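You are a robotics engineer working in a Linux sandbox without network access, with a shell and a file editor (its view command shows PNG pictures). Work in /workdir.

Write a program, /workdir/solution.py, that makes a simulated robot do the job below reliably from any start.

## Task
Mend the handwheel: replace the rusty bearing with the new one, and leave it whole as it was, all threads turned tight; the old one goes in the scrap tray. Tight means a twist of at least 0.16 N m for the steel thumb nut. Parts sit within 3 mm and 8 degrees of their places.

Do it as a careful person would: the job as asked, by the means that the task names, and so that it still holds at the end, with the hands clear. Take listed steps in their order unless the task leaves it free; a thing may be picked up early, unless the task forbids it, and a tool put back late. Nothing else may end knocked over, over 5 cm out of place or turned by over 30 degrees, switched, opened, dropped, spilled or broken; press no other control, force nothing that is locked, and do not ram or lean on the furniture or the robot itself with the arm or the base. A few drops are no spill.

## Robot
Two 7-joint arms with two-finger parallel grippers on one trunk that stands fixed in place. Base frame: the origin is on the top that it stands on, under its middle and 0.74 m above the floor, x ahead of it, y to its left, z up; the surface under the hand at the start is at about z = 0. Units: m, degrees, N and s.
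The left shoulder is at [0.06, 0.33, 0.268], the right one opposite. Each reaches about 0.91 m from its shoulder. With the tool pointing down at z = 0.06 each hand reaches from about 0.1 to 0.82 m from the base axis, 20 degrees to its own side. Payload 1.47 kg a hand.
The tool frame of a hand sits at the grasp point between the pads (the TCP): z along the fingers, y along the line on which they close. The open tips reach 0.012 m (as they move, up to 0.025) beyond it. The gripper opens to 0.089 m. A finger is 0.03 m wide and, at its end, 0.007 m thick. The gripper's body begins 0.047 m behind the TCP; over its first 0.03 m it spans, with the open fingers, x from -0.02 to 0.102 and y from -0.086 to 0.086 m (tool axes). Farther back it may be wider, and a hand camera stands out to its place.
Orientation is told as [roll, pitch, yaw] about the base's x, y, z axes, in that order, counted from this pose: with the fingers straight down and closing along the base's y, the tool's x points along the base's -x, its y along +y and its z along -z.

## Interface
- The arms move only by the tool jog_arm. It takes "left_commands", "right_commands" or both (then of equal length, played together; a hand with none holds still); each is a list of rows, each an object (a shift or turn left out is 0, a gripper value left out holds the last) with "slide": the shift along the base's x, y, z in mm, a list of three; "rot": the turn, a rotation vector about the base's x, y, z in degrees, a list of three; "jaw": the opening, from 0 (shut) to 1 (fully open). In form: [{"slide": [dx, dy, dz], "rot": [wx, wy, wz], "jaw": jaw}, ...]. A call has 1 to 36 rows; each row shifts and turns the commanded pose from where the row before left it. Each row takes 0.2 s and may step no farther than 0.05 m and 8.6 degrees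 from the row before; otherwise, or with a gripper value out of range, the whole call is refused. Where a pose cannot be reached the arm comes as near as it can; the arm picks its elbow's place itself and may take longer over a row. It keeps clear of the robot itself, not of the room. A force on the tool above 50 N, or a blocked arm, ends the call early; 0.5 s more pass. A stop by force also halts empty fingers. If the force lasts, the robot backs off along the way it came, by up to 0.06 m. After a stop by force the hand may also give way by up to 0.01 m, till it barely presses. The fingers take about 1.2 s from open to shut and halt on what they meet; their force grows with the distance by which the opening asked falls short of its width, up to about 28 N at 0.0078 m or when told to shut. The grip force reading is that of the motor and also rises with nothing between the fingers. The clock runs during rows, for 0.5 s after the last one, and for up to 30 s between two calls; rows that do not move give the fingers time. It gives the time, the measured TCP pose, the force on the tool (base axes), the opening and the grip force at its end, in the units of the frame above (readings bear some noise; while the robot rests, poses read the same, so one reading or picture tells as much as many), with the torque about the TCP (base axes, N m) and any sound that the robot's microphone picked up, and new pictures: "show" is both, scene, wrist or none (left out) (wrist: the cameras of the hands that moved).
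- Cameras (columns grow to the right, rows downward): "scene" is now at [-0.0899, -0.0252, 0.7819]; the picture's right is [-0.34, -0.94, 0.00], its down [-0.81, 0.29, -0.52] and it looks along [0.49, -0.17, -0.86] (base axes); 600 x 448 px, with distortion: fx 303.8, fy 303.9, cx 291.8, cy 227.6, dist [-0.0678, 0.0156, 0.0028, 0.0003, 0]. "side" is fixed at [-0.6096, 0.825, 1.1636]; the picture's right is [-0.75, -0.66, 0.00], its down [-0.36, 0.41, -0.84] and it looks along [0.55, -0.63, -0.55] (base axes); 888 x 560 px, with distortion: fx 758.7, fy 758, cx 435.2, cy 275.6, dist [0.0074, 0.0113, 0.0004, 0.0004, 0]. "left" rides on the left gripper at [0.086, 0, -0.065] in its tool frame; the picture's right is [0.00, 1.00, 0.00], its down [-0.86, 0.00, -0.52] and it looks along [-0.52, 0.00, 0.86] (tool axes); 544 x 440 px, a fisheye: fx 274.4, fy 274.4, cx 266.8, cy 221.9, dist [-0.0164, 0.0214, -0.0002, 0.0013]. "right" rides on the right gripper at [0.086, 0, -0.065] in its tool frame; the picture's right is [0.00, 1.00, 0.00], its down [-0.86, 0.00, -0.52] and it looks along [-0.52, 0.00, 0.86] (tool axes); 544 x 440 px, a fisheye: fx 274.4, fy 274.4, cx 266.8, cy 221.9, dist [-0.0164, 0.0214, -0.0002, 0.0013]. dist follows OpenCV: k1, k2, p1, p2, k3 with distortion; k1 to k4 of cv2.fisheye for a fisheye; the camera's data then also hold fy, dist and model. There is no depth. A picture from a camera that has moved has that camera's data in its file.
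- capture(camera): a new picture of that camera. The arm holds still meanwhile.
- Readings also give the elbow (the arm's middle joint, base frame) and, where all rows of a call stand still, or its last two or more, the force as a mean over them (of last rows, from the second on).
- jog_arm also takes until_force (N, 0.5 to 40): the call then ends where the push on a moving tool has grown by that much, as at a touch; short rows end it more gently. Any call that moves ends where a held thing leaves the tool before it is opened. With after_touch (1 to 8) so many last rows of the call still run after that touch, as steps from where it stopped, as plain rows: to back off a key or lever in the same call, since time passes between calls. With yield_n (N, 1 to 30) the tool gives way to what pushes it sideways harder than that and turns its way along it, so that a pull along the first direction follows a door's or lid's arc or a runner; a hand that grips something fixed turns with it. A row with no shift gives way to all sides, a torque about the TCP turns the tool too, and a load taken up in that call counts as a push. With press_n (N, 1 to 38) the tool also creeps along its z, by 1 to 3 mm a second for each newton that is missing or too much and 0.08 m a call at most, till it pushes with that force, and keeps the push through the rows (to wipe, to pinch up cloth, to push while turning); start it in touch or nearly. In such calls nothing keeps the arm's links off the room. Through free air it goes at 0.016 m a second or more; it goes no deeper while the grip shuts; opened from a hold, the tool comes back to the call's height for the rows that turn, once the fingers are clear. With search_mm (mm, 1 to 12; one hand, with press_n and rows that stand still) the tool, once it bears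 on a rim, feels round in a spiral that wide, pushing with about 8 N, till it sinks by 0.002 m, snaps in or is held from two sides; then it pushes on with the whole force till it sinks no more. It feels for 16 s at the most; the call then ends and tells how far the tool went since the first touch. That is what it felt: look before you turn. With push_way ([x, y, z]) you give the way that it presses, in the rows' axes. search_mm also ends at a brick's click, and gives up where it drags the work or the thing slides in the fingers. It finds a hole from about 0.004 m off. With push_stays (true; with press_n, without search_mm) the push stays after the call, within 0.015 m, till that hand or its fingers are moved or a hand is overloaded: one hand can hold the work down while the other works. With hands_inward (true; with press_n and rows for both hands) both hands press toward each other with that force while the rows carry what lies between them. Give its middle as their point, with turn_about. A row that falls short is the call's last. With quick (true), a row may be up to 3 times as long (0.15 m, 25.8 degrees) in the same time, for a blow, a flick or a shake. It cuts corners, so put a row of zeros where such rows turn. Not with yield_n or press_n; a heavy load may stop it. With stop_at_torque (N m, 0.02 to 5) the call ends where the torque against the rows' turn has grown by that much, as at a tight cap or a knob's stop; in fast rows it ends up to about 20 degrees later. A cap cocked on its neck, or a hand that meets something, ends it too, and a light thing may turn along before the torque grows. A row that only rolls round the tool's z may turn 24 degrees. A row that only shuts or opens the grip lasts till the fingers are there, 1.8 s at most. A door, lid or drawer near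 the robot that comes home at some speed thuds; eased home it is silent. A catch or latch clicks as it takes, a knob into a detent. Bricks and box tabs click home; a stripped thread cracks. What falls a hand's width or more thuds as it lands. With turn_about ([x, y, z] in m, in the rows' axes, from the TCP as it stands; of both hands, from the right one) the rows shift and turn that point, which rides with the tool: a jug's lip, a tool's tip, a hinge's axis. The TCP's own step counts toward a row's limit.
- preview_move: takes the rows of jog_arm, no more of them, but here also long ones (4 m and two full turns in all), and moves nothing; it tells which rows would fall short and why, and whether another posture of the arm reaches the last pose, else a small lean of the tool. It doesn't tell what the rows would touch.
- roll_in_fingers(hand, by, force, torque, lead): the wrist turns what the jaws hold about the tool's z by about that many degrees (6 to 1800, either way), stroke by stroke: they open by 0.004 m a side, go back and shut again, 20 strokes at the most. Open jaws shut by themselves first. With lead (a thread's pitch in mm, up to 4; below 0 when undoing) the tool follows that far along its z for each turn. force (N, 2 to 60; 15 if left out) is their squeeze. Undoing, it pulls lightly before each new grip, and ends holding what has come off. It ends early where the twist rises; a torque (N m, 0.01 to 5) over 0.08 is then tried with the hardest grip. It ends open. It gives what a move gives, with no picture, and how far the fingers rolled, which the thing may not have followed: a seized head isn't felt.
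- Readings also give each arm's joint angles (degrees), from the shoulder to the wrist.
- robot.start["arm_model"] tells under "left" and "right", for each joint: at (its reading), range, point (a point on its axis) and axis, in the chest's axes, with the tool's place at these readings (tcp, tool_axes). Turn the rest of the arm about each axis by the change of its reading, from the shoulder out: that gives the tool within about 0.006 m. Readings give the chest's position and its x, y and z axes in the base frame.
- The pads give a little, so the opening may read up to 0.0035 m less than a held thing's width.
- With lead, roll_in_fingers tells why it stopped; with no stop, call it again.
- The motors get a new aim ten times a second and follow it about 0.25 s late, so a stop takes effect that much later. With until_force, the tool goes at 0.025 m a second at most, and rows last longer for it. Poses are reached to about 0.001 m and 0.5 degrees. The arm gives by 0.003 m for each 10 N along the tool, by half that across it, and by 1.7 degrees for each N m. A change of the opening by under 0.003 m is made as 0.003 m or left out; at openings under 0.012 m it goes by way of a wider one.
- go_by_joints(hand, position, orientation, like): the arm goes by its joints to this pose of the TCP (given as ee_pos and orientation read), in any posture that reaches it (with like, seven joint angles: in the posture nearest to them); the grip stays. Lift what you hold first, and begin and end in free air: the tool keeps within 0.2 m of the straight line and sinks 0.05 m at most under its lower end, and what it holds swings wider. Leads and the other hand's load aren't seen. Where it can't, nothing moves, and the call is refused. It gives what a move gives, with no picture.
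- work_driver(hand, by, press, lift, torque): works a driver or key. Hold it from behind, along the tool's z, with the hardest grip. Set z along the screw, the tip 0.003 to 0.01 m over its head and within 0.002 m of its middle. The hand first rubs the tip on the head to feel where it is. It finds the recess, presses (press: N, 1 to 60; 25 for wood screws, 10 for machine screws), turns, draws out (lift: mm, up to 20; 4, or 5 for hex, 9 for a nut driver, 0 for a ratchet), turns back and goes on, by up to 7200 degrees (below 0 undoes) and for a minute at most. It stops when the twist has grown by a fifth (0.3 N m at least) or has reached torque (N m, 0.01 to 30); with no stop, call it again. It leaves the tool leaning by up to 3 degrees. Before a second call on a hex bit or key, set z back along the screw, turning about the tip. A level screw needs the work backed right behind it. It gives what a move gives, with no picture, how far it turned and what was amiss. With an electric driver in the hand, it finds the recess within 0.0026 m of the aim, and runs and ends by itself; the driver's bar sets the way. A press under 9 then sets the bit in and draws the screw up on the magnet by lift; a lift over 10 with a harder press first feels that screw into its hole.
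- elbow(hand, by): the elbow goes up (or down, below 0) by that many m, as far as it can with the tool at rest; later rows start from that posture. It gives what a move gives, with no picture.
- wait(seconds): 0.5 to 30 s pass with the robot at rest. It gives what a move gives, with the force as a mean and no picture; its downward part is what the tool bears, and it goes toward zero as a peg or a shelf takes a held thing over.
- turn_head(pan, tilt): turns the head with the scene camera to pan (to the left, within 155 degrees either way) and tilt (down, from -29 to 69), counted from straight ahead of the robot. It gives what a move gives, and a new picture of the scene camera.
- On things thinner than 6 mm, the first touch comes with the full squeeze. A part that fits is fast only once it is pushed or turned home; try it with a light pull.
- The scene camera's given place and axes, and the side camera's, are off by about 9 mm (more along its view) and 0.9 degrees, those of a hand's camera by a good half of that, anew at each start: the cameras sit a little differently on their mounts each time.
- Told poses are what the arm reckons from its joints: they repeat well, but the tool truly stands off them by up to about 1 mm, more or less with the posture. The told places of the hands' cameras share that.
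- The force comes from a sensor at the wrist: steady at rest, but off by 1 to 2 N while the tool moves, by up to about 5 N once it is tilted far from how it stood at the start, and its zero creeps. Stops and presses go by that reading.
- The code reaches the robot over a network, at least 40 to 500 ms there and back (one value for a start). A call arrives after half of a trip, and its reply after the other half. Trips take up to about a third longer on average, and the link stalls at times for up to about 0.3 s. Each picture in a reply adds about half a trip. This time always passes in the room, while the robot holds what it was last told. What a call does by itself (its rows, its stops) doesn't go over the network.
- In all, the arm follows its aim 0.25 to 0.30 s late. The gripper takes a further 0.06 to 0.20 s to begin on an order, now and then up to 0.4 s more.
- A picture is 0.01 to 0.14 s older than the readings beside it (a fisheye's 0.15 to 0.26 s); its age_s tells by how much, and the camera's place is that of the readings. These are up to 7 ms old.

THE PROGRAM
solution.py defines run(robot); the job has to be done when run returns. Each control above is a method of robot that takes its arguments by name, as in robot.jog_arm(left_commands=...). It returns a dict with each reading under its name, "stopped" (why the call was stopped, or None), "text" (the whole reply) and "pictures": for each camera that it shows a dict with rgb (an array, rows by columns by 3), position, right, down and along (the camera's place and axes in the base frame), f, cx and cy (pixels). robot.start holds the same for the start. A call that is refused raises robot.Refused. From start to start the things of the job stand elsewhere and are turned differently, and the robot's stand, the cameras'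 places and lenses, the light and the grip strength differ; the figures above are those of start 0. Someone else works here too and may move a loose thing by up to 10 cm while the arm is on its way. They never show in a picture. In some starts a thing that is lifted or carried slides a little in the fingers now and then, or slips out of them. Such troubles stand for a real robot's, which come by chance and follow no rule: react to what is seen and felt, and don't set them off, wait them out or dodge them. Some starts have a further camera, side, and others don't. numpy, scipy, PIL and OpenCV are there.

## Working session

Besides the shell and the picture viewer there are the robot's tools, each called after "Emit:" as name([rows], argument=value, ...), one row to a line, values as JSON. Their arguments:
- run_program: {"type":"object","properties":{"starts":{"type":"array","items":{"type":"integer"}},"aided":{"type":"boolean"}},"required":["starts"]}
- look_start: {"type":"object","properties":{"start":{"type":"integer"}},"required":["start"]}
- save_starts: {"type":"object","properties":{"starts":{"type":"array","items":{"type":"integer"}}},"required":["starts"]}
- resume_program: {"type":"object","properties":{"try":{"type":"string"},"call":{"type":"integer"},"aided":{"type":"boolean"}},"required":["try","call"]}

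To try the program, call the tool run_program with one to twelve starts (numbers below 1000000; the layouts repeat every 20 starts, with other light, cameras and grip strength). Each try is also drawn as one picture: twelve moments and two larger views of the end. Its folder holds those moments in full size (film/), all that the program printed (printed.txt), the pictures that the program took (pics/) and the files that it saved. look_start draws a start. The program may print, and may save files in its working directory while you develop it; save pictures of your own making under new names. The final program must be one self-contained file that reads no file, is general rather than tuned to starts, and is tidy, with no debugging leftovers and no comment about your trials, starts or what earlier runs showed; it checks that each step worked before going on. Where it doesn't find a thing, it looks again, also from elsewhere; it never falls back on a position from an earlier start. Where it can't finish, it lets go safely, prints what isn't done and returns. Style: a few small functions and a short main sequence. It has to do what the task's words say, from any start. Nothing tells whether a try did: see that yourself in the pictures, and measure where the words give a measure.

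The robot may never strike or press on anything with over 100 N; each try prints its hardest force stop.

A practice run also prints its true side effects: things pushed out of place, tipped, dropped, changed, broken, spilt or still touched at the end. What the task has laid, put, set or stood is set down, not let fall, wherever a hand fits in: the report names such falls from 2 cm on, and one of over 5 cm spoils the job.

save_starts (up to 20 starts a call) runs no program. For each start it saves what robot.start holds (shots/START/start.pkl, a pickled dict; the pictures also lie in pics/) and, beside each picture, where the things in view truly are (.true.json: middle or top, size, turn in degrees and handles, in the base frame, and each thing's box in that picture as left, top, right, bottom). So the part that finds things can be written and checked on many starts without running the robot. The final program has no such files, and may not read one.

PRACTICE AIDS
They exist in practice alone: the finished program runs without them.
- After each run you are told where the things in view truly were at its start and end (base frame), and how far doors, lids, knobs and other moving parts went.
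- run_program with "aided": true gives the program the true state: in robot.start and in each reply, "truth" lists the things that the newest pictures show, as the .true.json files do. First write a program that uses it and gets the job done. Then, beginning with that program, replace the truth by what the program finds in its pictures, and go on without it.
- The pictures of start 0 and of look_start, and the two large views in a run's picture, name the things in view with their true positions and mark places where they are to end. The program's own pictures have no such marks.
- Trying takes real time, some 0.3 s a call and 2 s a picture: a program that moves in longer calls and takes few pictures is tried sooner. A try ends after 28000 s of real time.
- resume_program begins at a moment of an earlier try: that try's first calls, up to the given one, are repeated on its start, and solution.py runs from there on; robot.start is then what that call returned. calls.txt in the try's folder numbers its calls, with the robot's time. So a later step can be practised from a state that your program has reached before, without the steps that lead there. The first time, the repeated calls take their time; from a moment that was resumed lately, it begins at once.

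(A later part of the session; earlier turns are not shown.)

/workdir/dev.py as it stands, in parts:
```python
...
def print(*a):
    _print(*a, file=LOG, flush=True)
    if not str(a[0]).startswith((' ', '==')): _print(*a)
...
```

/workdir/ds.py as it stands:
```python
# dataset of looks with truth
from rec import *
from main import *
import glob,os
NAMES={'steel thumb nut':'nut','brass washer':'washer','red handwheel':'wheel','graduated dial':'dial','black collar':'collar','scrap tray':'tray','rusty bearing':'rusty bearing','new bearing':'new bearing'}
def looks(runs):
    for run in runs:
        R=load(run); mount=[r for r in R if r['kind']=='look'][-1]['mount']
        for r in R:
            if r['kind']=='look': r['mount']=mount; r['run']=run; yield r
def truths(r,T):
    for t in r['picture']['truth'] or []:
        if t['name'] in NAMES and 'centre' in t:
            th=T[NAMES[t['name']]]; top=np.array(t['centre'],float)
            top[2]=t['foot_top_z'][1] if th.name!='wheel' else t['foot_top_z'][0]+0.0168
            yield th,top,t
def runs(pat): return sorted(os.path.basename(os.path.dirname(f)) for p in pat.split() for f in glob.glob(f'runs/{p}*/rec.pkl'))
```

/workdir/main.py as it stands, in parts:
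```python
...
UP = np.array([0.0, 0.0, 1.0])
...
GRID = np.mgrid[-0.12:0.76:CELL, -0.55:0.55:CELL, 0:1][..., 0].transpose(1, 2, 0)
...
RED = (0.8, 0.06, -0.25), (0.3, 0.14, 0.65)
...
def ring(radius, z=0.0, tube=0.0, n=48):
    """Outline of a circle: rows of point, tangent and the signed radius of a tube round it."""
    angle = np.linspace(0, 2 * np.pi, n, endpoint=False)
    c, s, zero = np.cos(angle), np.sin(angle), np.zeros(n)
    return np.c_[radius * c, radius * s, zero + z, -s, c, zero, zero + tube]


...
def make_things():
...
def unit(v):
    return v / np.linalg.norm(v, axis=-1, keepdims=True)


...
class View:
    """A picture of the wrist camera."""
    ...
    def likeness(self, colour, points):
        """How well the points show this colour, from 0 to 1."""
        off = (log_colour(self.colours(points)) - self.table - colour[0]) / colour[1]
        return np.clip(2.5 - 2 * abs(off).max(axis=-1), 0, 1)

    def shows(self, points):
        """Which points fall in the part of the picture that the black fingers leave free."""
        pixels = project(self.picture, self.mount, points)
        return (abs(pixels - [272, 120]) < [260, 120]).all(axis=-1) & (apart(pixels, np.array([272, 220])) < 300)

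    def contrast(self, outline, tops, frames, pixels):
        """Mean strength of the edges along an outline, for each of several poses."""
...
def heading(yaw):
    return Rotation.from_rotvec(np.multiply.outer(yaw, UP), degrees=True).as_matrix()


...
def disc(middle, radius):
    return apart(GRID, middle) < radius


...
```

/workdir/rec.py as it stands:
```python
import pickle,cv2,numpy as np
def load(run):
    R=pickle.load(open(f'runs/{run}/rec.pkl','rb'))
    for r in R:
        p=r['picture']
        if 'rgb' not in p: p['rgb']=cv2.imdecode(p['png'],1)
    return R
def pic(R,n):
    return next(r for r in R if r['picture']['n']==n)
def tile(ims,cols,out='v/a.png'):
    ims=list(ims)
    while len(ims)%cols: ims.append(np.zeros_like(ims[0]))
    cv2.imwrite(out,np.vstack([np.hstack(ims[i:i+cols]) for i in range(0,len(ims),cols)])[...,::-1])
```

View /workdir/v/a1.png

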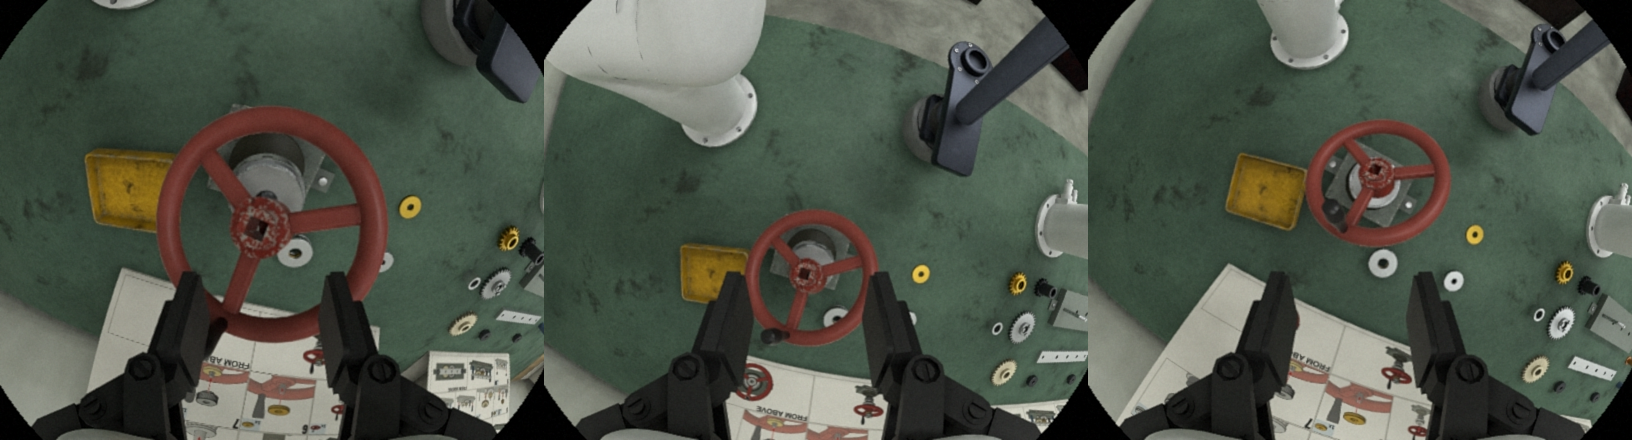

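View /workdir/v/a.png

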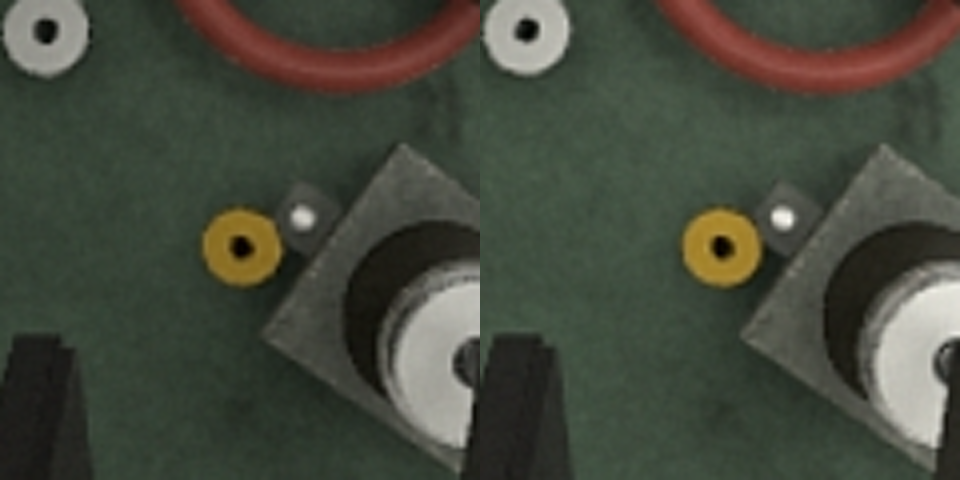

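```bash
cd /workdir && cat slips.py; for n in 014 017 018 023 033; do python slips.py $n; done 2>&1 | cut -c1-210
```

```text
import sys,re,glob
for f in sorted(glob.glob(f'runs/{sys.argv[1]}_*/log.txt')):
    L=open(f).read().split('\n'); ctx=''
    for i,l in enumerate(L):
        if l.startswith('=='): ctx=l[3:]
        if 'slipped out' in l:
            m=re.search(r'p(\[.*?\]) o(\[.*?\])',L[i-1]); t=next((re.search(r'TRUE.*',x).group(0) for x in L[i:i+30] if 'LOCATE' in x and 'TRUE' in x),'')
            print(f[5:-8],ctx,L[i-1].split()[0],m.group(1),m.group(2),re.search(r'row \d+|$',L[i-1]).group(0),'of',L[i-1].split()[2],'->',t)
        if 'BIG' in l or 'SLID' in l:
            print('    ',f[9:-8],re.sub(r' top .*yaw \S+| z \[.*?\]','',l).replace('  ',' ')[:150])
     start1  GRIP wheel #329 point [35.5 -0. 12.6] fit [35.5 0.  6.5] 10.3 SLID lean 0.2 -> -10.1 tilt 66 OFF [-41.5  1.7 51.8] BIG
     start1  GRIP wheel #331 point [35.5 0.  6.5] fit [35.6 0.  7.2] 10.3 lean -10.1 -> -20.4 tilt 73 OFF [-35.9  2.2 57.1] BIG
014_start1 lift washer #347 [0.3588, 0.03, 0.1502] [0.1, -0.1, 134.7] row 5 of jog8 -> TRUE [0.361, 0.033, 0.003] yaw -122.0 tilt 0 z [0.0, 0.005]
014_start17 lift wheel #116 [0.3173, 0.0704, 0.1676] [0.1, 0.2, 0.4] row 9 of jog11 -> 
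014_start17 lift collar #231 [0.3797, 0.0107, 0.1703] [-0.1, 0.3, 30.1] row 6 of jog8 -> TRUE [0.366, 0.025, 0.006] yaw -173.0 tilt 0 z [0.0, 0.012]
     start20  GRIP rusty bearing #176 point [ 2.9 -0. 18.4] fit [ 1.4 -0. 17. ] 0.0 SLID lean 29.8 -> 29.8 tilt 0 OFF [-0.4 0.5 -0.9]
     start22  GRIP nut #85 point [ 0.5 0. 14.9] fit [ 0.5 -0. 12.3] 0.0 SLID lean -0.1 -> -0.1 tilt 0 OFF [-1.4 -0.1 -1.1]
     start23  GRIP wheel #122 point [35.2 -0. 13.2] fit [35.2 -0. 19.5] -8.9 SLID lean -0.2 -> 8.7 tilt 9 OFF [3.1 0.6 6.7] BIG
     start23  GRIP collar #225 point [ 0.  0. 17.1] fit [ 0.  0. 21.2] 0.0 SLID lean -0.2 -> -0.2 tilt 0 OFF [ 0.3 -0.2 5. ] BIG
     start23  GRIP wheel #268 point [35.2 -0. 12.7] fit [35.2 -0. 14.7] -2.5 SLID lean 0.1 -> 2.6 tilt 3 OFF [0.7 0.8 2.3] BIG
     start4  GRIP wheel #121 point [35.1 -0. 13.4] fit [35.1 0. 16. ] -2.4 SLID lean 0.1 -> 2.5 tilt 4 OFF [1.6 0.3 3.2] BIG
     start4  GRIP new bearing #198 point [ 2.4 0. 18.4] fit [ 3.8 0. 19. ] 0.0 lean 29.9 -> 29.9 tilt 0 OFF [2.2 0.4 1.3] BIG
     start12  GRIP wheel #131 point [12.  0. 14.7] fit [11.9 -0. 26.2] 1.5 SLID lean 0.1 -> 0.1 m0.71 tilt 2 OFF [-0.9 -0.4 10.7] BIG
     start15  GRIP wheel #267 point [11.4 -0. 13.5] fit [11.4 0. 15.8] -1.0 SLID lean 0.1 -> 0.1 m0.47 tilt 0 OFF [ 0.8 0. -0.2]
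     start15  GRIP wheel #269 point [11.4 0. 15.8] fit [11.4 0. 15.4] -0.9 lean 0.1 -> 0.1 m0.46 tilt 0 OFF [ 1.2 -0.7 -2.8] BIG
017_start17 lift washer #297 [0.3795, 0.2306, 0.1426] [0.1, -0.1, -107.3] row 5 of jog8 -> TRUE [0.426, 0.22, 0.003] yaw -8.0 tilt 0 z [0.0, 0.005]
017_start23 lift new bearing #198 [0.26, 0.0116, 0.2096] [-0.2, 29.6, -131.4] row 8 of jog8 -> TRUE [0.257, 0.026, 0.007] yaw -127.0 tilt 0 z [0.0, 0.014]
     start23  GRIP wheel #317 point [12. -0. 13.1] fit [12. -0. 18.9] 1.9 SLID lean 0.2 -> 0.2 m0.70 tilt 1 OFF [-0.3 0.2 5.7] BIG
017_start26 lift wheel #119 [0.2941, 0.0701, 0.1761] [-0.4, -0.1, -0.2] row 11 of jog11 -> 
     start26  GRIP rusty bearing #193 point [ 1.4 -0. 17.5] fit [-0.9 0. 17. ] 0.0 SLID lean 30.0 -> 30.0 m0.78 tilt 0 OFF [-1.2 -0.2 -0.9]
     start26  GRIP wheel #284 point [11.9 0. 15.7] fit [11.9 0. 15.4] -0.9 lean 0.2 -> 0.2 m0.52 tilt 0 OFF [ 1.  0.5 -2.2] BIG
     start29  GRIP wheel #270 point [11.9 0. 15.5] fit [11.9 0. 14.9] -0.7 lean -0.1 -> -0.1 m0.54 tilt 0 OFF [ 0.8 -0.2 -1.8] BIG
     start32  GRIP new bearing #225 point [-0.9 0. 17.7] fit [ 0.4 0. 16. ] 0.0 SLID lean 30.4 -> 30.4 m0.86 tilt 0 OFF [ 1.4 -0.5 -0.3]
017_start32 lift dial #263 [0.1999, -0.0901, 0.2091] [0.0, 0.2, 138.5] row 8 of jog8 -> TRUE [0.208, -0.087, 0.01] yaw -138.0 tilt 0 z [0.0, 0.02]
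     start32  GRIP wheel #309 point [12.  0. 13.8] fit [11.9 -0. 18.8] 0.4 SLID lean 0.3 -> 0.3 m0.66 tilt 1 OFF [-0.2 -0.4 4.3] BIG
     start32  GRIP nut #354 point [ 0.3 -0. 10.8] fit [ 0.3 0. 11.9] 0.0 lean -0.1 -> -0.1 m0.96 tilt 6 OFF [-0.7 0.1 1. ] BIG
     start32  GRIP nut #356 point [ 0.3 0. 11.9] fit [ 0.3 0. 11.5] 0.0 lean -0.1 -> -0.1 m0.96 tilt 6 OFF [-0.6 -0.3 0.3] BIG
     start32  GRIP nut #365 point [ 0.3 0. 11.5] fit [ 0.3 0. 10.6] 0.0 lean -0.1 -> -0.1 m0.94 tilt 8 OFF [1.1 0.1 0.5] BIG
     start32  GRIP nut #367 point [ 0.3 0. 10.6] fit [ 0.3 0. 11. ] 0.0 lean -0.1 -> -0.1 m0.93 tilt 8 OFF [1.2 0.3 0.6] BIG
018_start12 lift collar #155 [0.1322, 0.0201, 0.1093] [-0.2, 0.0, 178.1] row 6 of jog18 -> 
     start12  GRIP rusty bearing #193 point [ 0.2 0. 16.9] fit [-2.2 -0. 16.9] 0.0 SLID lean 29.8 -> 29.8 m0.91 tilt 0 OFF [-1.  0. -0.2]
018_start12 mount washer #303 [0.1931, 0.0486, 0.2096] [-0.2, 0.1, 153.6] row 5 of jog9 -> TRUE [0.222, 0.07, 0.003] yaw -94.0 tilt 0 z [0.0, 0.005]
018_start35 lift collar #155 [0.2326, 0.1197, 0.1195] [-0.1, 0.0, 129.6] row 8 of jog18 -> TRUE [0.232, 0.12, 0.07] yaw -97.0 tilt 0 z [0.064, 0.076]
018_start36 mount collar #227 [0.3005, -0.0001, 0.2101] [-0.2, -0.2, 126.0] row 8 of jog8 -> TRUE [0.408, -0.011, 0.006] yaw -115.0 tilt 180 z [0.0, 0.012]
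     start36  GRIP collar #252 point [-0.2 -0. 14.3] fit [-0.2 -0. 13.8] 0.0 lean -0.2 -> -0.2 m0.90 tilt 180 OFF [ 0.2 -0.6 0.1] BIG
     start36  GRIP collar #254 point [-0.2 -0. 13.8] fit [-0.2 -0. 13.7] 0.0 lean -0.2 -> -0.2 m0.82 tilt 180 OFF [-0.7 -0.4 -0.2] BIG
     start37  GRIP washer #289 point [ 0.4 0. 20.4] fit [ 0.4 0. 21. ] 0.0 lean 0.0 -> 0.0 m0.96 tilt 0 OFF [ 1.9 -1.  0.7] BIG
     start37  GRIP washer #291 point [ 0.4 0. 21. ] fit [ 0.4 -0. 21.5] 0.0 lean 0.0 -> 0.0 m0.95 tilt 0 OFF [ 2.8 -0.5 -0.4] BIG
     start38  GRIP wheel #269 point [11.1 0. 16.1] fit [11.1 0. 15.5] -1.1 lean 0.2 -> 0.2 m0.68 tilt 0 OFF [ 1.3 -0.1 -2. ] BIG
     start39  GRIP nut #87 point [ 0.1 0. 11.6] fit [ 0.1 -0. 11. ] 0.0 lean -0.2 -> -0.2 m0.90 tilt 0 OFF [-1.2 -1.2 1.2] BIG
018_start39 lift collar #217 [0.3194, -0.2091, 0.1437] [-0.1, -0.2, 116.0] row 5 of jog8 -> TRUE [0.291, -0.224, 0.006] yaw -86.0 tilt 0 z [0.0, 0.012]
     start39  GRIP wheel #285 point [11.8 0. 14.8] fit [11.8 -0. 14.6] -0.5 lean -0.1 -> -0.1 m0.69 tilt 0 OFF [-0.7 0.6 -1.9] BIG
     start40  GRIP new bearing #219 point [ 0.8 -0. 17.1] fit [ 1.7 -0. 16. ] 0.0 lean 30.0 -> 30.0 m0.83 tilt 0 OFF [ 2. -0.5 0.4] BIG
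     start40  GRIP dial #261 point [ 0.3 -0.  5.4] fit [0.3 0. 5.8] 0.0 lean 0.3 -> 0.3 m0.96 tilt 0 OFF [ 1.7 0.9 -0.7] BIG
     start40  GRIP wheel #287 point [11.9 0. 15.5] fit [11.9 -0. 15.6] -1.0 lean 0.1 -> 0.1 m0.68 tilt 0 OFF [ 2.1 -0.5 -1.8] BIG
     start41  GRIP nut #86 point [-0.  0. 11.1] fit [-0.  0. 13.7] 0.0 SLID lean 0.0 -> 0.0 m1.00 tilt 0 OFF [-0.1 -0.5 3.9] BIG
     start41  GRIP wheel #277 point [11.8 -0. 13.2] fit [11.8 -0. 18.3] 1.6 SLID lean 0.2 -> 0.2 m0.81 tilt 1 OFF [1.2 0.2 4.5] BIG
023_start35 park nut #86 [0.4007, 0.3507, 0.2095] [0.3, -0.1, -176.4] row 11 of jog11 -> TRUE [0.347, 0.317, 0.009] yaw -60.0 tilt 180 z [0.0, 0.017]
     start35  GRIP nut #109 point [-0.1 -0. 10.5] fit [-0.1 -0. 11.6] 0.0 lean 0.0 -> 0.0 m0.55 tilt 180 OFF [-5.1 0.2 0.2] BIG
     start35  GRIP washer #130 point [-0.4 0. 16.9] fit [-0.4 0. 17. ] 0.0 lean 0.0 -> 0.0 m0.95 tilt 0 OFF [1. 1.3 1.3] BIG
     start35  GRIP rusty bearing #204 point [ 0.5 -0. 17.1] fit [-1.4 0. 15.5] 0.0 SLID lean 30.0 -> 30.0 m0.91 tilt 1 OFF [-0.8 0.7 -0.5]
     start35  GRIP new bearing #229 point [ 0.9 -0. 16.6] fit [ 0.5 -0. 17.3] 0.0 lean 30.2 -> 30.2 m0.85 tilt 0 OFF [1.6 1. 1.8] BIG
023_start35 lift nut #342 [0.4007, 0.3513, 0.2102] [0.1, 0.1, -161.8] row 8 of jog8 -> TRUE [0.402, 0.357, 0.009] yaw -49.0 tilt 180 z [0.0, 0.017]
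     start35  GRIP nut #365 point [-0.3 -0. 11.7] fit [-0.3 0. 13.5] 0.0 lean 0.0 -> 0.0 m0.43 tilt 180 OFF [-3.5 -1.6 1. ] BIG
     start35  GRIP nut #367 point [-0.3 0. 13.5] fit [-0.3 0. 13.8] 0.0 lean 0.0 -> 0.0 m0.43 tilt 180 OFF [-3.5 -0.8 -0.9] BIG
     start35  GRIP nut #378 point [-0.3 0. 13.8] fit [-0.3 0.  7.5] 0.0 SLID lean 0.0 -> 0.0 m0.30 tilt 178 OFF [-2.8 1.5 -2. ] BIG
     start35  GRIP nut #381 point [-0.3 0.  7.5] fit [-0.3 0. 13.1] 0.0 SLID lean 0.0 -> 0.0 m0.59 tilt 180 OFF [-2.8 0.7 4.2] BIG
     start35  GRIP nut #405 point [ 0.6 -0. 11. ] fit [ 0.6 0. 13.9] 0.0 SLID lean -0.1 -> -0.1 m0.40 tilt 180 OFF [-3.1 -0.9 0.1] BIG
     start35  GRIP nut #407 point [ 0.6 0. 13.9] fit [ 0.6 0. 13.6] 0.0 lean -0.1 -> -0.1 m0.40 tilt 180 OFF [-2. -0.8 -2.6] BIG
     start35  GRIP nut #418 point [ 0.6 0. 13.6] fit [ 0.5 -0.  6.8] 0.0 SLID lean -0.1 -> -0.1 m0.28 tilt 178 OFF [-1.6 0.9 -2. ] BIG
     start35  GRIP nut #421 point [ 0.5 -0.  6.8] fit [ 0.6 -0. 12.8] 0.0 SLID lean -0.1 -> -0.1 m0.62 tilt 179 OFF [-1.3 0.5 4.1] BIG
     start35  GRIP nut #446 point [-0.1 -0. 10.6] fit [-0.1 0. 13.3] 0.0 SLID lean -0.3 -> -0.3 m0.38 tilt 180 OFF [-2.6 -1.  0.6] BIG
     start35  GRIP nut #448 point [-0.1 0. 13.3] fit [-0.1 0. 12.9] 0.0 lean -0.3 -> -0.3 m0.38 tilt 180 OFF [-3. -1. -2.4] BIG
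     start35  GRIP nut #459 point [-0.1 0. 12.9] fit [-0.2 0.  4.3] 0.0 SLID lean -0.3 -> -0.3 m0.13 tilt 174 OFF [-1.8 1.1 -2.4] BIG
     start35  GRIP nut #462 point [-0.2 0.  4.3] fit [-0.1 0. 12.3] 0.0 SLID lean -0.3 -> -0.3 m0.64 tilt 176 OFF [-2.1 1.  6.1] BIG
     start35  GRIP nut #500 point [-0.8 -0. 11.9] fit [-0.7 -0. 14. ] 0.0 SLID lean -0.1 -> -0.1 m0.44 tilt 179 OFF [-3.3 -0.5 -0.2] BIG
     start35  GRIP nut #502 point [-0.7 -0. 14. ] fit [-0.7 -0. 13.6] 0.0 lean -0.1 -> -0.1 m0.43 tilt 179 OFF [-3. -1.1 -1.4] BIG
     start35  GRIP nut #512 point [-0.7 -0. 13.6] fit [-0.8 -0.  6.8] 0.0 SLID lean -0.1 -> -0.1 m0.26 tilt 179 OFF [-2.7 0.8 -1.5] BIG
     start35  GRIP nut #515 point [-0.8 -0.  6.8] fit [-0.8 -0. 13. ] 0.0 SLID lean -0.1 -> -0.1 m0.62 tilt 180 OFF [-2.5 1.  4.6] BIG
     start35  GRIP nut #538 point [-0. -0. 11.4] fit [-0.  0. 14.1] 0.0 SLID lean 0.0 -> 0.0 m0.38 tilt 180 OFF [-2.6 -1.3 1. ] BIG
     start35  GRIP nut #540 point [-0.  0. 14.1] fit [-0.  0. 14.4] 0.0 lean 0.0 -> 0.0 m0.39 tilt 180 OFF [-3. -1.5 -2.4] BIG
     start35  GRIP nut #551 point [-0.  0. 14.4] fit [-0.  0.  7.5] 0.0 SLID lean 0.0 -> 0.0 m0.31 tilt 179 OFF [-2.1 0.5 -2.2] BIG
     start35  GRIP nut #554 point [-0.  0.  7.5] fit [-0.  0. 13.4] 0.0 SLID lean 0.0 -> 0.0 m0.63 tilt 179 OFF [-1.3 1.  4. ] BIG
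     start35  GRIP nut #578 point [-0.5 0. 10.7] fit [-0.5 -0. 12.7] 0.0 SLID lean 0.3 -> 0.3 m0.41 tilt 179 OFF [-2.9 -0.6 0.1] BIG
     start35  GRIP nut #580 point [-0.5 -0. 12.7] fit [-0.5 -0. 13. ] 0.0 lean 0.3 -> 0.3 m0.40 tilt 179 OFF [-2.8 -1.1 -1.5] BIG
     start35  GRIP nut #591 point [-0.5 -0. 13. ] fit [-0.5 -0.  6.9] 0.0 SLID lean 0.3 -> 0.3 m0.30 tilt 179 OFF [-2.3 0.7 -1.6] BIG
     start35  GRIP nut #594 point [-0.5 -0.  6.9] fit [-0.5 -0. 12. ] 0.0 SLID lean 0.3 -> 0.3 m0.63 tilt 180 OFF [-2.2 0.2 3.5] BIG
     start35  GRIP nut #619 point [ 0.5 0. 10.7] fit [ 0.5 0. 13.2] 0.0 SLID lean -0.1 -> -0.1 m0.39 tilt 179 OFF [-2.8 -1.5 -0. ] BIG
     start35  GRIP nut #621 point [ 0.5 0. 13.2] fit [ 0.5 0. 13.2] 0.0 lean -0.1 -> -0.1 m0.40 tilt 179 OFF [-2.3 -1.4 -2.2] BIG
     start35  GRIP nut #632 point [ 0.5 0. 13.2] fit [0.5 0. 6.4] 0.0 SLID lean -0.1 -> -0.1 m0.25 tilt 176 OFF [-2.2 0.7 -2.2] BIG
     start35  GRIP nut #635 point [0.5 0. 6.4] fit [ 0.5 0. 12.7] 0.0 SLID lean -0.1 -> -0.1 m0.66 tilt 179 OFF [-2.1 1.2 4.3] BIG
     start35  GRIP nut #659 point [-0.3 -0. 10.4] fit [-0.3 0. 13. ] 0.0 SLID lean 0.1 -> 0.1 m0.43 tilt 179 OFF [-2.6 -0.4 0.8] BIG
     start35  GRIP nut #661 point [-0.3 0. 13. ] fit [-0.3 0. 13.1] 0.0 lean 0.1 -> 0.1 m0.42 tilt 179 OFF [-2.5 -1.1 -1.8] BIG
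     start35  GRIP nut #672 point [-0.3 0. 13.1] fit [-0.3 0.  6.6] 0.0 SLID lean 0.1 -> 0.1 m0.30 tilt 179 OFF [-1.6 0.8 -2.4] BIG
     start35  GRIP nut #675 point [-0.3 0.  6.6] fit [-0.3 0. 12.2] 0.0 SLID lean 0.1 -> 0.1 m0.58 tilt 180 OFF [-1.7 1.3 3.7] BIG
     start35  GRIP nut #699 point [ 0.2 0. 11.3] fit [ 0.2 -0. 13.9] 0.0 SLID lean 0.0 -> 0.0 m0.43 tilt 180 OFF [-2.5 -1.3 0. ] BIG
     start35  GRIP nut #701 point [ 0.2 -0. 13.9] fit [ 0.2 0. 13.9] 0.0 lean 0.0 -> 0.0 m0.40 tilt 180 OFF [-2.6 -1.1 -2. ] BIG
     start35  GRIP nut #711 point [ 0.2 0. 13.9] fit [0.2 0. 7.4] 0.0 SLID lean 0.0 -> 0.0 m0.28 tilt 179 OFF [-1.5 1.3 -2.6] BIG
     start35  GRIP nut #714 point [0.2 0. 7.4] fit [ 0.2 0. 13.1] 0.0 SLID lean 0.0 -> 0.0 m0.61 tilt 180 OFF [-1.7 1.1 3.8] BIG
     start44  GRIP wheel #123 point [12.1 0. 13.6] fit [12.1 0. 20.4] 0.3 SLID lean -0.1 -> -0.1 m0.81 tilt 1 OFF [-0.1 0.1 5.9] BIG
023_start44 lift rusty bearing #176 [0.24, 0.1241, 0.1418] [0.2, 29.9, 24.6] row 14 of jog21 -> 
     start45  GRIP new bearing #225 point [ 0.6 0. 17.2] fit [ 1. -0. 18.] 0.0 lean 30.1 -> 30.1 m0.80 tilt 1 OFF [ 2.3 -0.2 0.6] BIG
     start46  GRIP collar #160 point [-0.1 -0. 14.3] fit [-0.1 0. 16.3] 0.0 lean 0.0 -> 0.0 m0.89 tilt 0 OFF [-0.3 -1.  2.6] BIG
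023_start46 lift new bearing #196 [0.2287, -0.0175, 0.2085] [0.2, 29.6, -137.8] row 8 of jog8 -> TRUE [0.231, -0.001, 0.007] yaw -124.0 tilt 0 z [0.0, 0.014]
023_start46 lift collar #239 [0.4195, 0.11, 0.21] [-0.1, -0.1, 103.2] row 8 of jog8 -> TRUE [0.449, 0.103, 0.006] yaw -99.0 tilt 0 z [0.0, 0.012]
023_start46 lift nut #349 [0.2804, -0.109, 0.126] [-0.1, 0.0, 116.4] row 4 of jog8 -> TRUE [0.283, -0.104, 0.009] yaw -165.0 tilt 0 z [0.0, 0.017]
023_start46 lift nut #367 [0.2814, -0.1034, 0.1704] [0.0, 0.0, 117.0] row 6 of jog8 -> TRUE [0.236, -0.125, 0.009] yaw 36.0 tilt 180 z [0.0, 0.017]
     start46  GRIP nut #388 point [-0.4 -0. 11.2] fit [-0.4 -0. 12.3] 0.0 lean 0.2 -> 0.2 m0.37 tilt 179 OFF [-3.7 0.7 -0.4] BIG
     start46  GRIP nut #390 point [-0.4 -0. 12.3] fit [-0.4 -0. 12.3] 0.0 lean 0.2 -> 0.2 m0.35 tilt 180 OFF [-3.6 0.9 -1.1] BIG
     start46  GRIP nut #400 point [-0.4 -0. 12.3] fit [-0.4 -0. 14.9] 0.0 SLID lean 0.2 -> 0.2 m0.71 tilt 180 OFF [-3. -1.  1.8] BIG
023_start46 lift nut #422 [0.2799, -0.1095, 0.1457] [-0.1, 0.3, 116.3] row 5 of jog8 -> TRUE [0.294, -0.103, 0.009] yaw 54.0 tilt 180 z [0.0, 0.017]
     start46  GRIP nut #443 point [ 0.5 0. 11.2] fit [ 0.5 -0. 12.3] 0.0 lean -0.1 -> -0.1 m0.35 tilt 180 OFF [-3.6 0.4 0.3] BIG
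     start46  GRIP nut #445 point [ 0.5 -0. 12.3] fit [ 0.5 -0. 12.1] 0.0 lean -0.1 -> -0.1 m0.35 tilt 180 OFF [-3.9 0.7 -1.2] BIG
023_start46 park nut #454 [0.2799, -0.1105, 0.2093] [-0.2, 0.0, 116.7] row 13 of jog13 -> TRUE [0.108, -0.325, 0.009] yaw 46.0 tilt 0 z [0.0, 0.017]
     start47  GRIP washer #127 point [-0.3 0. 17.4] fit [-0.3 0. 17.2] 0.0 lean -0.3 -> -0.3 m0.97 tilt 0 OFF [ 0.3 -1.  2.2] BIG
     start47  GRIP wheel #143 point [11.9 0. 12.9] fit [11.9 0. 20. ] 0.2 SLID lean -0.1 -> -0.1 m0.81 tilt 1 OFF [0.2 0.2 6.7] BIG
     start48  GRIP washer #292 point [-0.6 0. 21. ] fit [-0.6 0. 20.6] 0.0 lean 0.1 -> 0.1 m0.92 tilt 0 OFF [ 1.6 -0.3 -1.7] BIG
023_start50 lift collar #154 [0.2818, 0.0705, 0.1194] [-0.1, -0.3, 130.8] row 7 of jog18 -> 
023_start52 lift nut #83 [0.1319, 0.0207, 0.1786] [0.3, -0.1, -146.9] row 3 of jog3 -> 
     start52  GRIP nut #108 point [-0.1 0. 11. ] fit [-0.1 0. 13.2] 0.0 SLID lean 0.4 -> 0.4 m1.00 tilt 0 OFF [ 1.5 -0.1 1.8] BIG
023_start52 lift new bearing #217 [0.0424, -0.1666, 0.1698] [0.0, 29.9, 57.5] row 6 of jog8 -> TRUE [-0.06, -0.098, 0.007] yaw -128.0 tilt 180 z [0.0, 0.014]
     start52  GRIP new bearing #239 point [ 0.5 0. 17. ] fit [ 1.5 0. 15.5] 0.0 lean 29.8 -> 29.8 m0.80 tilt 180 OFF [ 1.4 -0.3 0.3] BIG
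     start52  GRIP new bearing #241 point [ 1.5 0. 15.5] fit [ 1.2 -0. 15.5] 0.0 lean 29.8 -> 29.8 m0.81 tilt 180 OFF [ 0.2 -0.1 2. ] BIG
     start53  GRIP new bearing #204 point [ 0.1 -0. 17.9] fit [ 0.9 -0. 16.9] 0.0 lean 29.8 -> 29.8 m0.80 tilt 0 OFF [ 2. -0. -0.7] BIG
     start56  GRIP rusty bearing #179 point [ 1.1 -0. 17.3] fit [-0.8 0. 18. ] 0.0 SLID lean 29.9 -> 29.9 m0.79 tilt 0 OFF [ 0.2 -1.3 1. ]
033_start58 lift wheel #118 [0.2431, -0.1302, 0.2104] [0.0, 0.0, 0.0] row 2 of jog2 -> TRUE [0.222, -0.141, 0.154] yaw -83.0 tilt 31 z [0.072, 0.236]
033_start62 lift wheel #272 [0.2731, 0.3214, 0.1515] [-0.1, -0.1, 63.1] row 5 of jog8 -> TRUE [0.268, 0.309, 0.034] yaw -27.0 tilt 0 z [0.0, 0.068]
     start62  GRIP wheel #294 point [12.1 0. 13.3] fit [12.1 0. 20. ] 0.4 SLID lean -0.1 -> -0.1 m0.78 tilt 1 OFF [-0.3 0.8 6.1] BIG
033_start62 mount washer #315 [0.2428, 0.0161, 0.2096] [0.3, -0.1, 137.5] row 9 of jog14 -> TRUE [0.304, -0.004, 0.006] yaw 82.0 tilt 14 z [0.0, 0.012]
     start63  GRIP wheel #122 point [12.2 0. 13.6] fit [12.1 0. 18.7] 0.2 SLID lean 0.1 -> 0.1 m0.82 tilt 1 OFF [0.4 0.1 5.1] BIG
033_start63 lift collar #231 [0.3001, 0.2102, 0.1765] [0.1, 0.0, -116.2] row 6 of jog8 -> TRUE [0.284, 0.228, 0.006] yaw 3.0 tilt 0 z [0.0, 0.012]
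     start63  GRIP collar #255 point [-0.1 0. 13.9] fit [-0. 0. 16.] 0.0 SLID lean -0.4 -> -0.4 m0.65 tilt 0 OFF [-0.8 -0.1 3.4] BIG
033_start64 park dial #141 [0.2958, -0.0509, 0.2096] [0.0, -0.2, 132.2] row 7 of jog12 -> TRUE [0.272, -0.001, 0.01] yaw -96.0 tilt 0 z [0.0, 0.02]
033_start65 lift collar #154 [0.2324, -0.0297, 0.1164] [0.1, 0.0, 115.8] row 7 of jog18 -> 
033_start65 mount washer #305 [0.3267, 0.035, 0.2092] [-0.4, 0.1, 134.2] row 4 of jog10 -> TRUE [0.355, 0.052, 0.003] yaw -116.0 tilt 0 z [0.0, 0.005]
     start65  GRIP nut #349 point [-0.3 -0. 10.6] fit [-0.3 -0. 13. ] 0.0 SLID lean 0.3 -> 0.3 m0.91 tilt 0 OFF [-0.3 -0.5 2.9] BIG
```

```bash
cd /workdir && cat > t33.py <<'E'
from ds import *
import time,sys
np.set_printoptions(precision=4,suppress=True)
def tilted_pose(views, around):
    points = np.r_[around[:2], 0] + np.mgrid[-0.2:0.2:0.004, -0.2:0.2:0.004, 0:0.2:0.004].reshape(3, 100, -1).transpose(1, 2, 0)
    shown = [view.shows(points) for view in views]
    votes=sum(seen * view.likeness(RED, points) for seen, view in zip(shown, views)) / (1 + sum(shown))
    for thr in 0.5,0.6,0.7,0.8:
        red = points[votes > thr]
        middle, normal = red.mean(axis=0), np.linalg.eigh(np.cov(red.T))[1][:, 0]
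        normal *= np.sign(normal[2])
        downhill = unit(normal * normal[2] - UP)
        frame = np.c_[downhill, np.cross(normal, downhill), normal]
        flat = (red - middle) @ frame @ [1, 1j, 0]
        turn = np.angle((flat[abs(abs(flat) - 0.036) < 0.012] ** 3).sum(), deg=True) / 3
        F=frame@heading(turn)
        print(thr,len(red),middle,middle+0.0172*normal,'tilt %.1f'%np.degrees(np.arccos(normal[2])),Rotation.from_matrix(F).as_euler('xyz',degrees=True),'turn',round(turn,1),np.sqrt(np.linalg.eigvalsh(np.cov(red.T))))
R=load('033_start58'); L=[r for r in R if r['kind']=='look' and r['picture']['n']>122]
V=[View(r['picture'],r['mount']) for r in L]
t=time.time(); tilted_pose(V,np.array([0.232,-0.13,0.19])); print(time.time()-t)
print([t for t in L[0]['picture']['truth'] if 'red' in t['name']])
E
python t33.py
```

```text
0.5 9958 [ 0.2165 -0.137   0.1083] [ 0.2071 -0.1489  0.1165] tilt 61.6 [ 42.3554  49.9034 -78.3643] turn 29.6 [0.0252 0.0343 0.0547]
0.6 6977 [ 0.216  -0.1338  0.1153] [ 0.2066 -0.144   0.1256] tilt 53.5 [ 35.2068  43.3224 -86.7489] turn 31.4 [0.0204 0.0343 0.0528]
0.7 3295 [ 0.2172 -0.1349  0.1242] [ 0.2085 -0.1449  0.1352] tilt 50.4 [ 30.7208  42.1469 -89.6442] turn 29.4 [0.0192 0.0318 0.05  ]
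0.8 2092 [ 0.2186 -0.1302  0.1293] [ 0.2105 -0.1389  0.1417] tilt 43.8 [ 23.1572  38.3271 -98.5658] turn 26.4 [0.0157 0.0333 0.0469]
2.048431873321533
[{'name': 'red handwheel', 'centre': [0.222, -0.141, 0.154], 'size': [0.147, 0.147, 0.068], 'yaw': -83.0, 'tilt': 31, 'foot_top_z': [0.072, 0.236]}]
```

```bash
cd /workdir && cat > t33.py <<'E'
from ds import *
import time,sys
from scipy.optimize import differential_evolution
np.set_printoptions(precision=4,suppress=True)
def redness(views, points):
    shown = [view.shows(points) for view in views]
    return sum(seen * view.likeness(RED, points) for seen, view in zip(shown, views)) / (1 + sum(shown))
def tilted_pose(wheel, views, seed):
    points = GRID[::3, ::3][disc(wheel.top, 0.25)[::3, ::3]] + np.arange(0.01, 0.16, 0.008)[:, None, None] * UP
    middle = points[redness(views, points) > 0.6].mean(axis=0)
    views = [view for view in views if view.shows(middle + ring(0.07)[:, :3]).mean() > 0.7]
    def misfit(x):
        tops, frames = x[:3].T, Rotation.from_euler("xyz", x[3:].T, degrees=True).as_matrix()
        red = redness(views, tops[:, None] + wheel.outline[:76, :3] @ frames.transpose(0, 2, 1)).mean(axis=1)
        return -red * np.mean([view.contrast(wheel.outline, tops, frames, 3) for view in views], axis=0)
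    bounds = [*zip(middle - 0.03, middle + 0.03), (-50, 50), (-50, 50), (-60, 60)]
    r = differential_evolution(misfit, bounds, vectorized=True, updating="deferred", polish=False, seed=seed, tol=0.002)
    F=Rotation.from_euler("xyz", r.x[3:], degrees=True).as_matrix()
    print(len(views),middle,r.x,r.nit,'%.2f'%r.fun,r.x[:3]+0.0172*F[:,2],'tilt %.1f'%np.degrees(np.arccos(F[2,2])), redness(views, r.x[:3]+(wheel.outline[:76,:3]@F.T)[None]).mean())
R=load('033_start58'); L=[r for r in R if r['kind']=='look' and r['picture']['n']>122]
V=[View(r['picture'],r['mount']) for r in L]
w=make_things()[2]; w.top=np.array([0.232,-0.13,0.19])
for seed in range(4):
    t=time.time(); tilted_pose(w,V,seed); print(time.time()-t)
E
python t33.py
```

```text
4 [ 0.2272 -0.1404  0.1001] [  0.2268  -0.1353   0.1301  24.4572 -18.4463  -1.525 ] 70 -4.42 [ 0.2216 -0.1423  0.1449] tilt 30.3 0.6893485949267902
1.5408310890197754
4 [ 0.2272 -0.1404  0.1001] [  0.2266  -0.1356   0.1301  24.4743 -18.5994  -1.4472] 68 -4.42 [ 0.2215 -0.1426  0.1449] tilt 30.4 0.6905125503437076
1.4960317611694336
4 [ 0.2272 -0.1404  0.1001] [  0.2268  -0.1357   0.1301  24.3484 -18.7114  -1.3761] 65 -4.42 [ 0.2216 -0.1427  0.1449] tilt 30.4 0.6891293061728739
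1.439405918121338
4 [ 0.2272 -0.1404  0.1001] [  0.2268  -0.1354   0.1301  24.6792 -18.7023  -1.5213] 72 -4.42 [ 0.2215 -0.1424  0.1449] tilt 30.6 0.6909103228817423
1.6404914855957031
```

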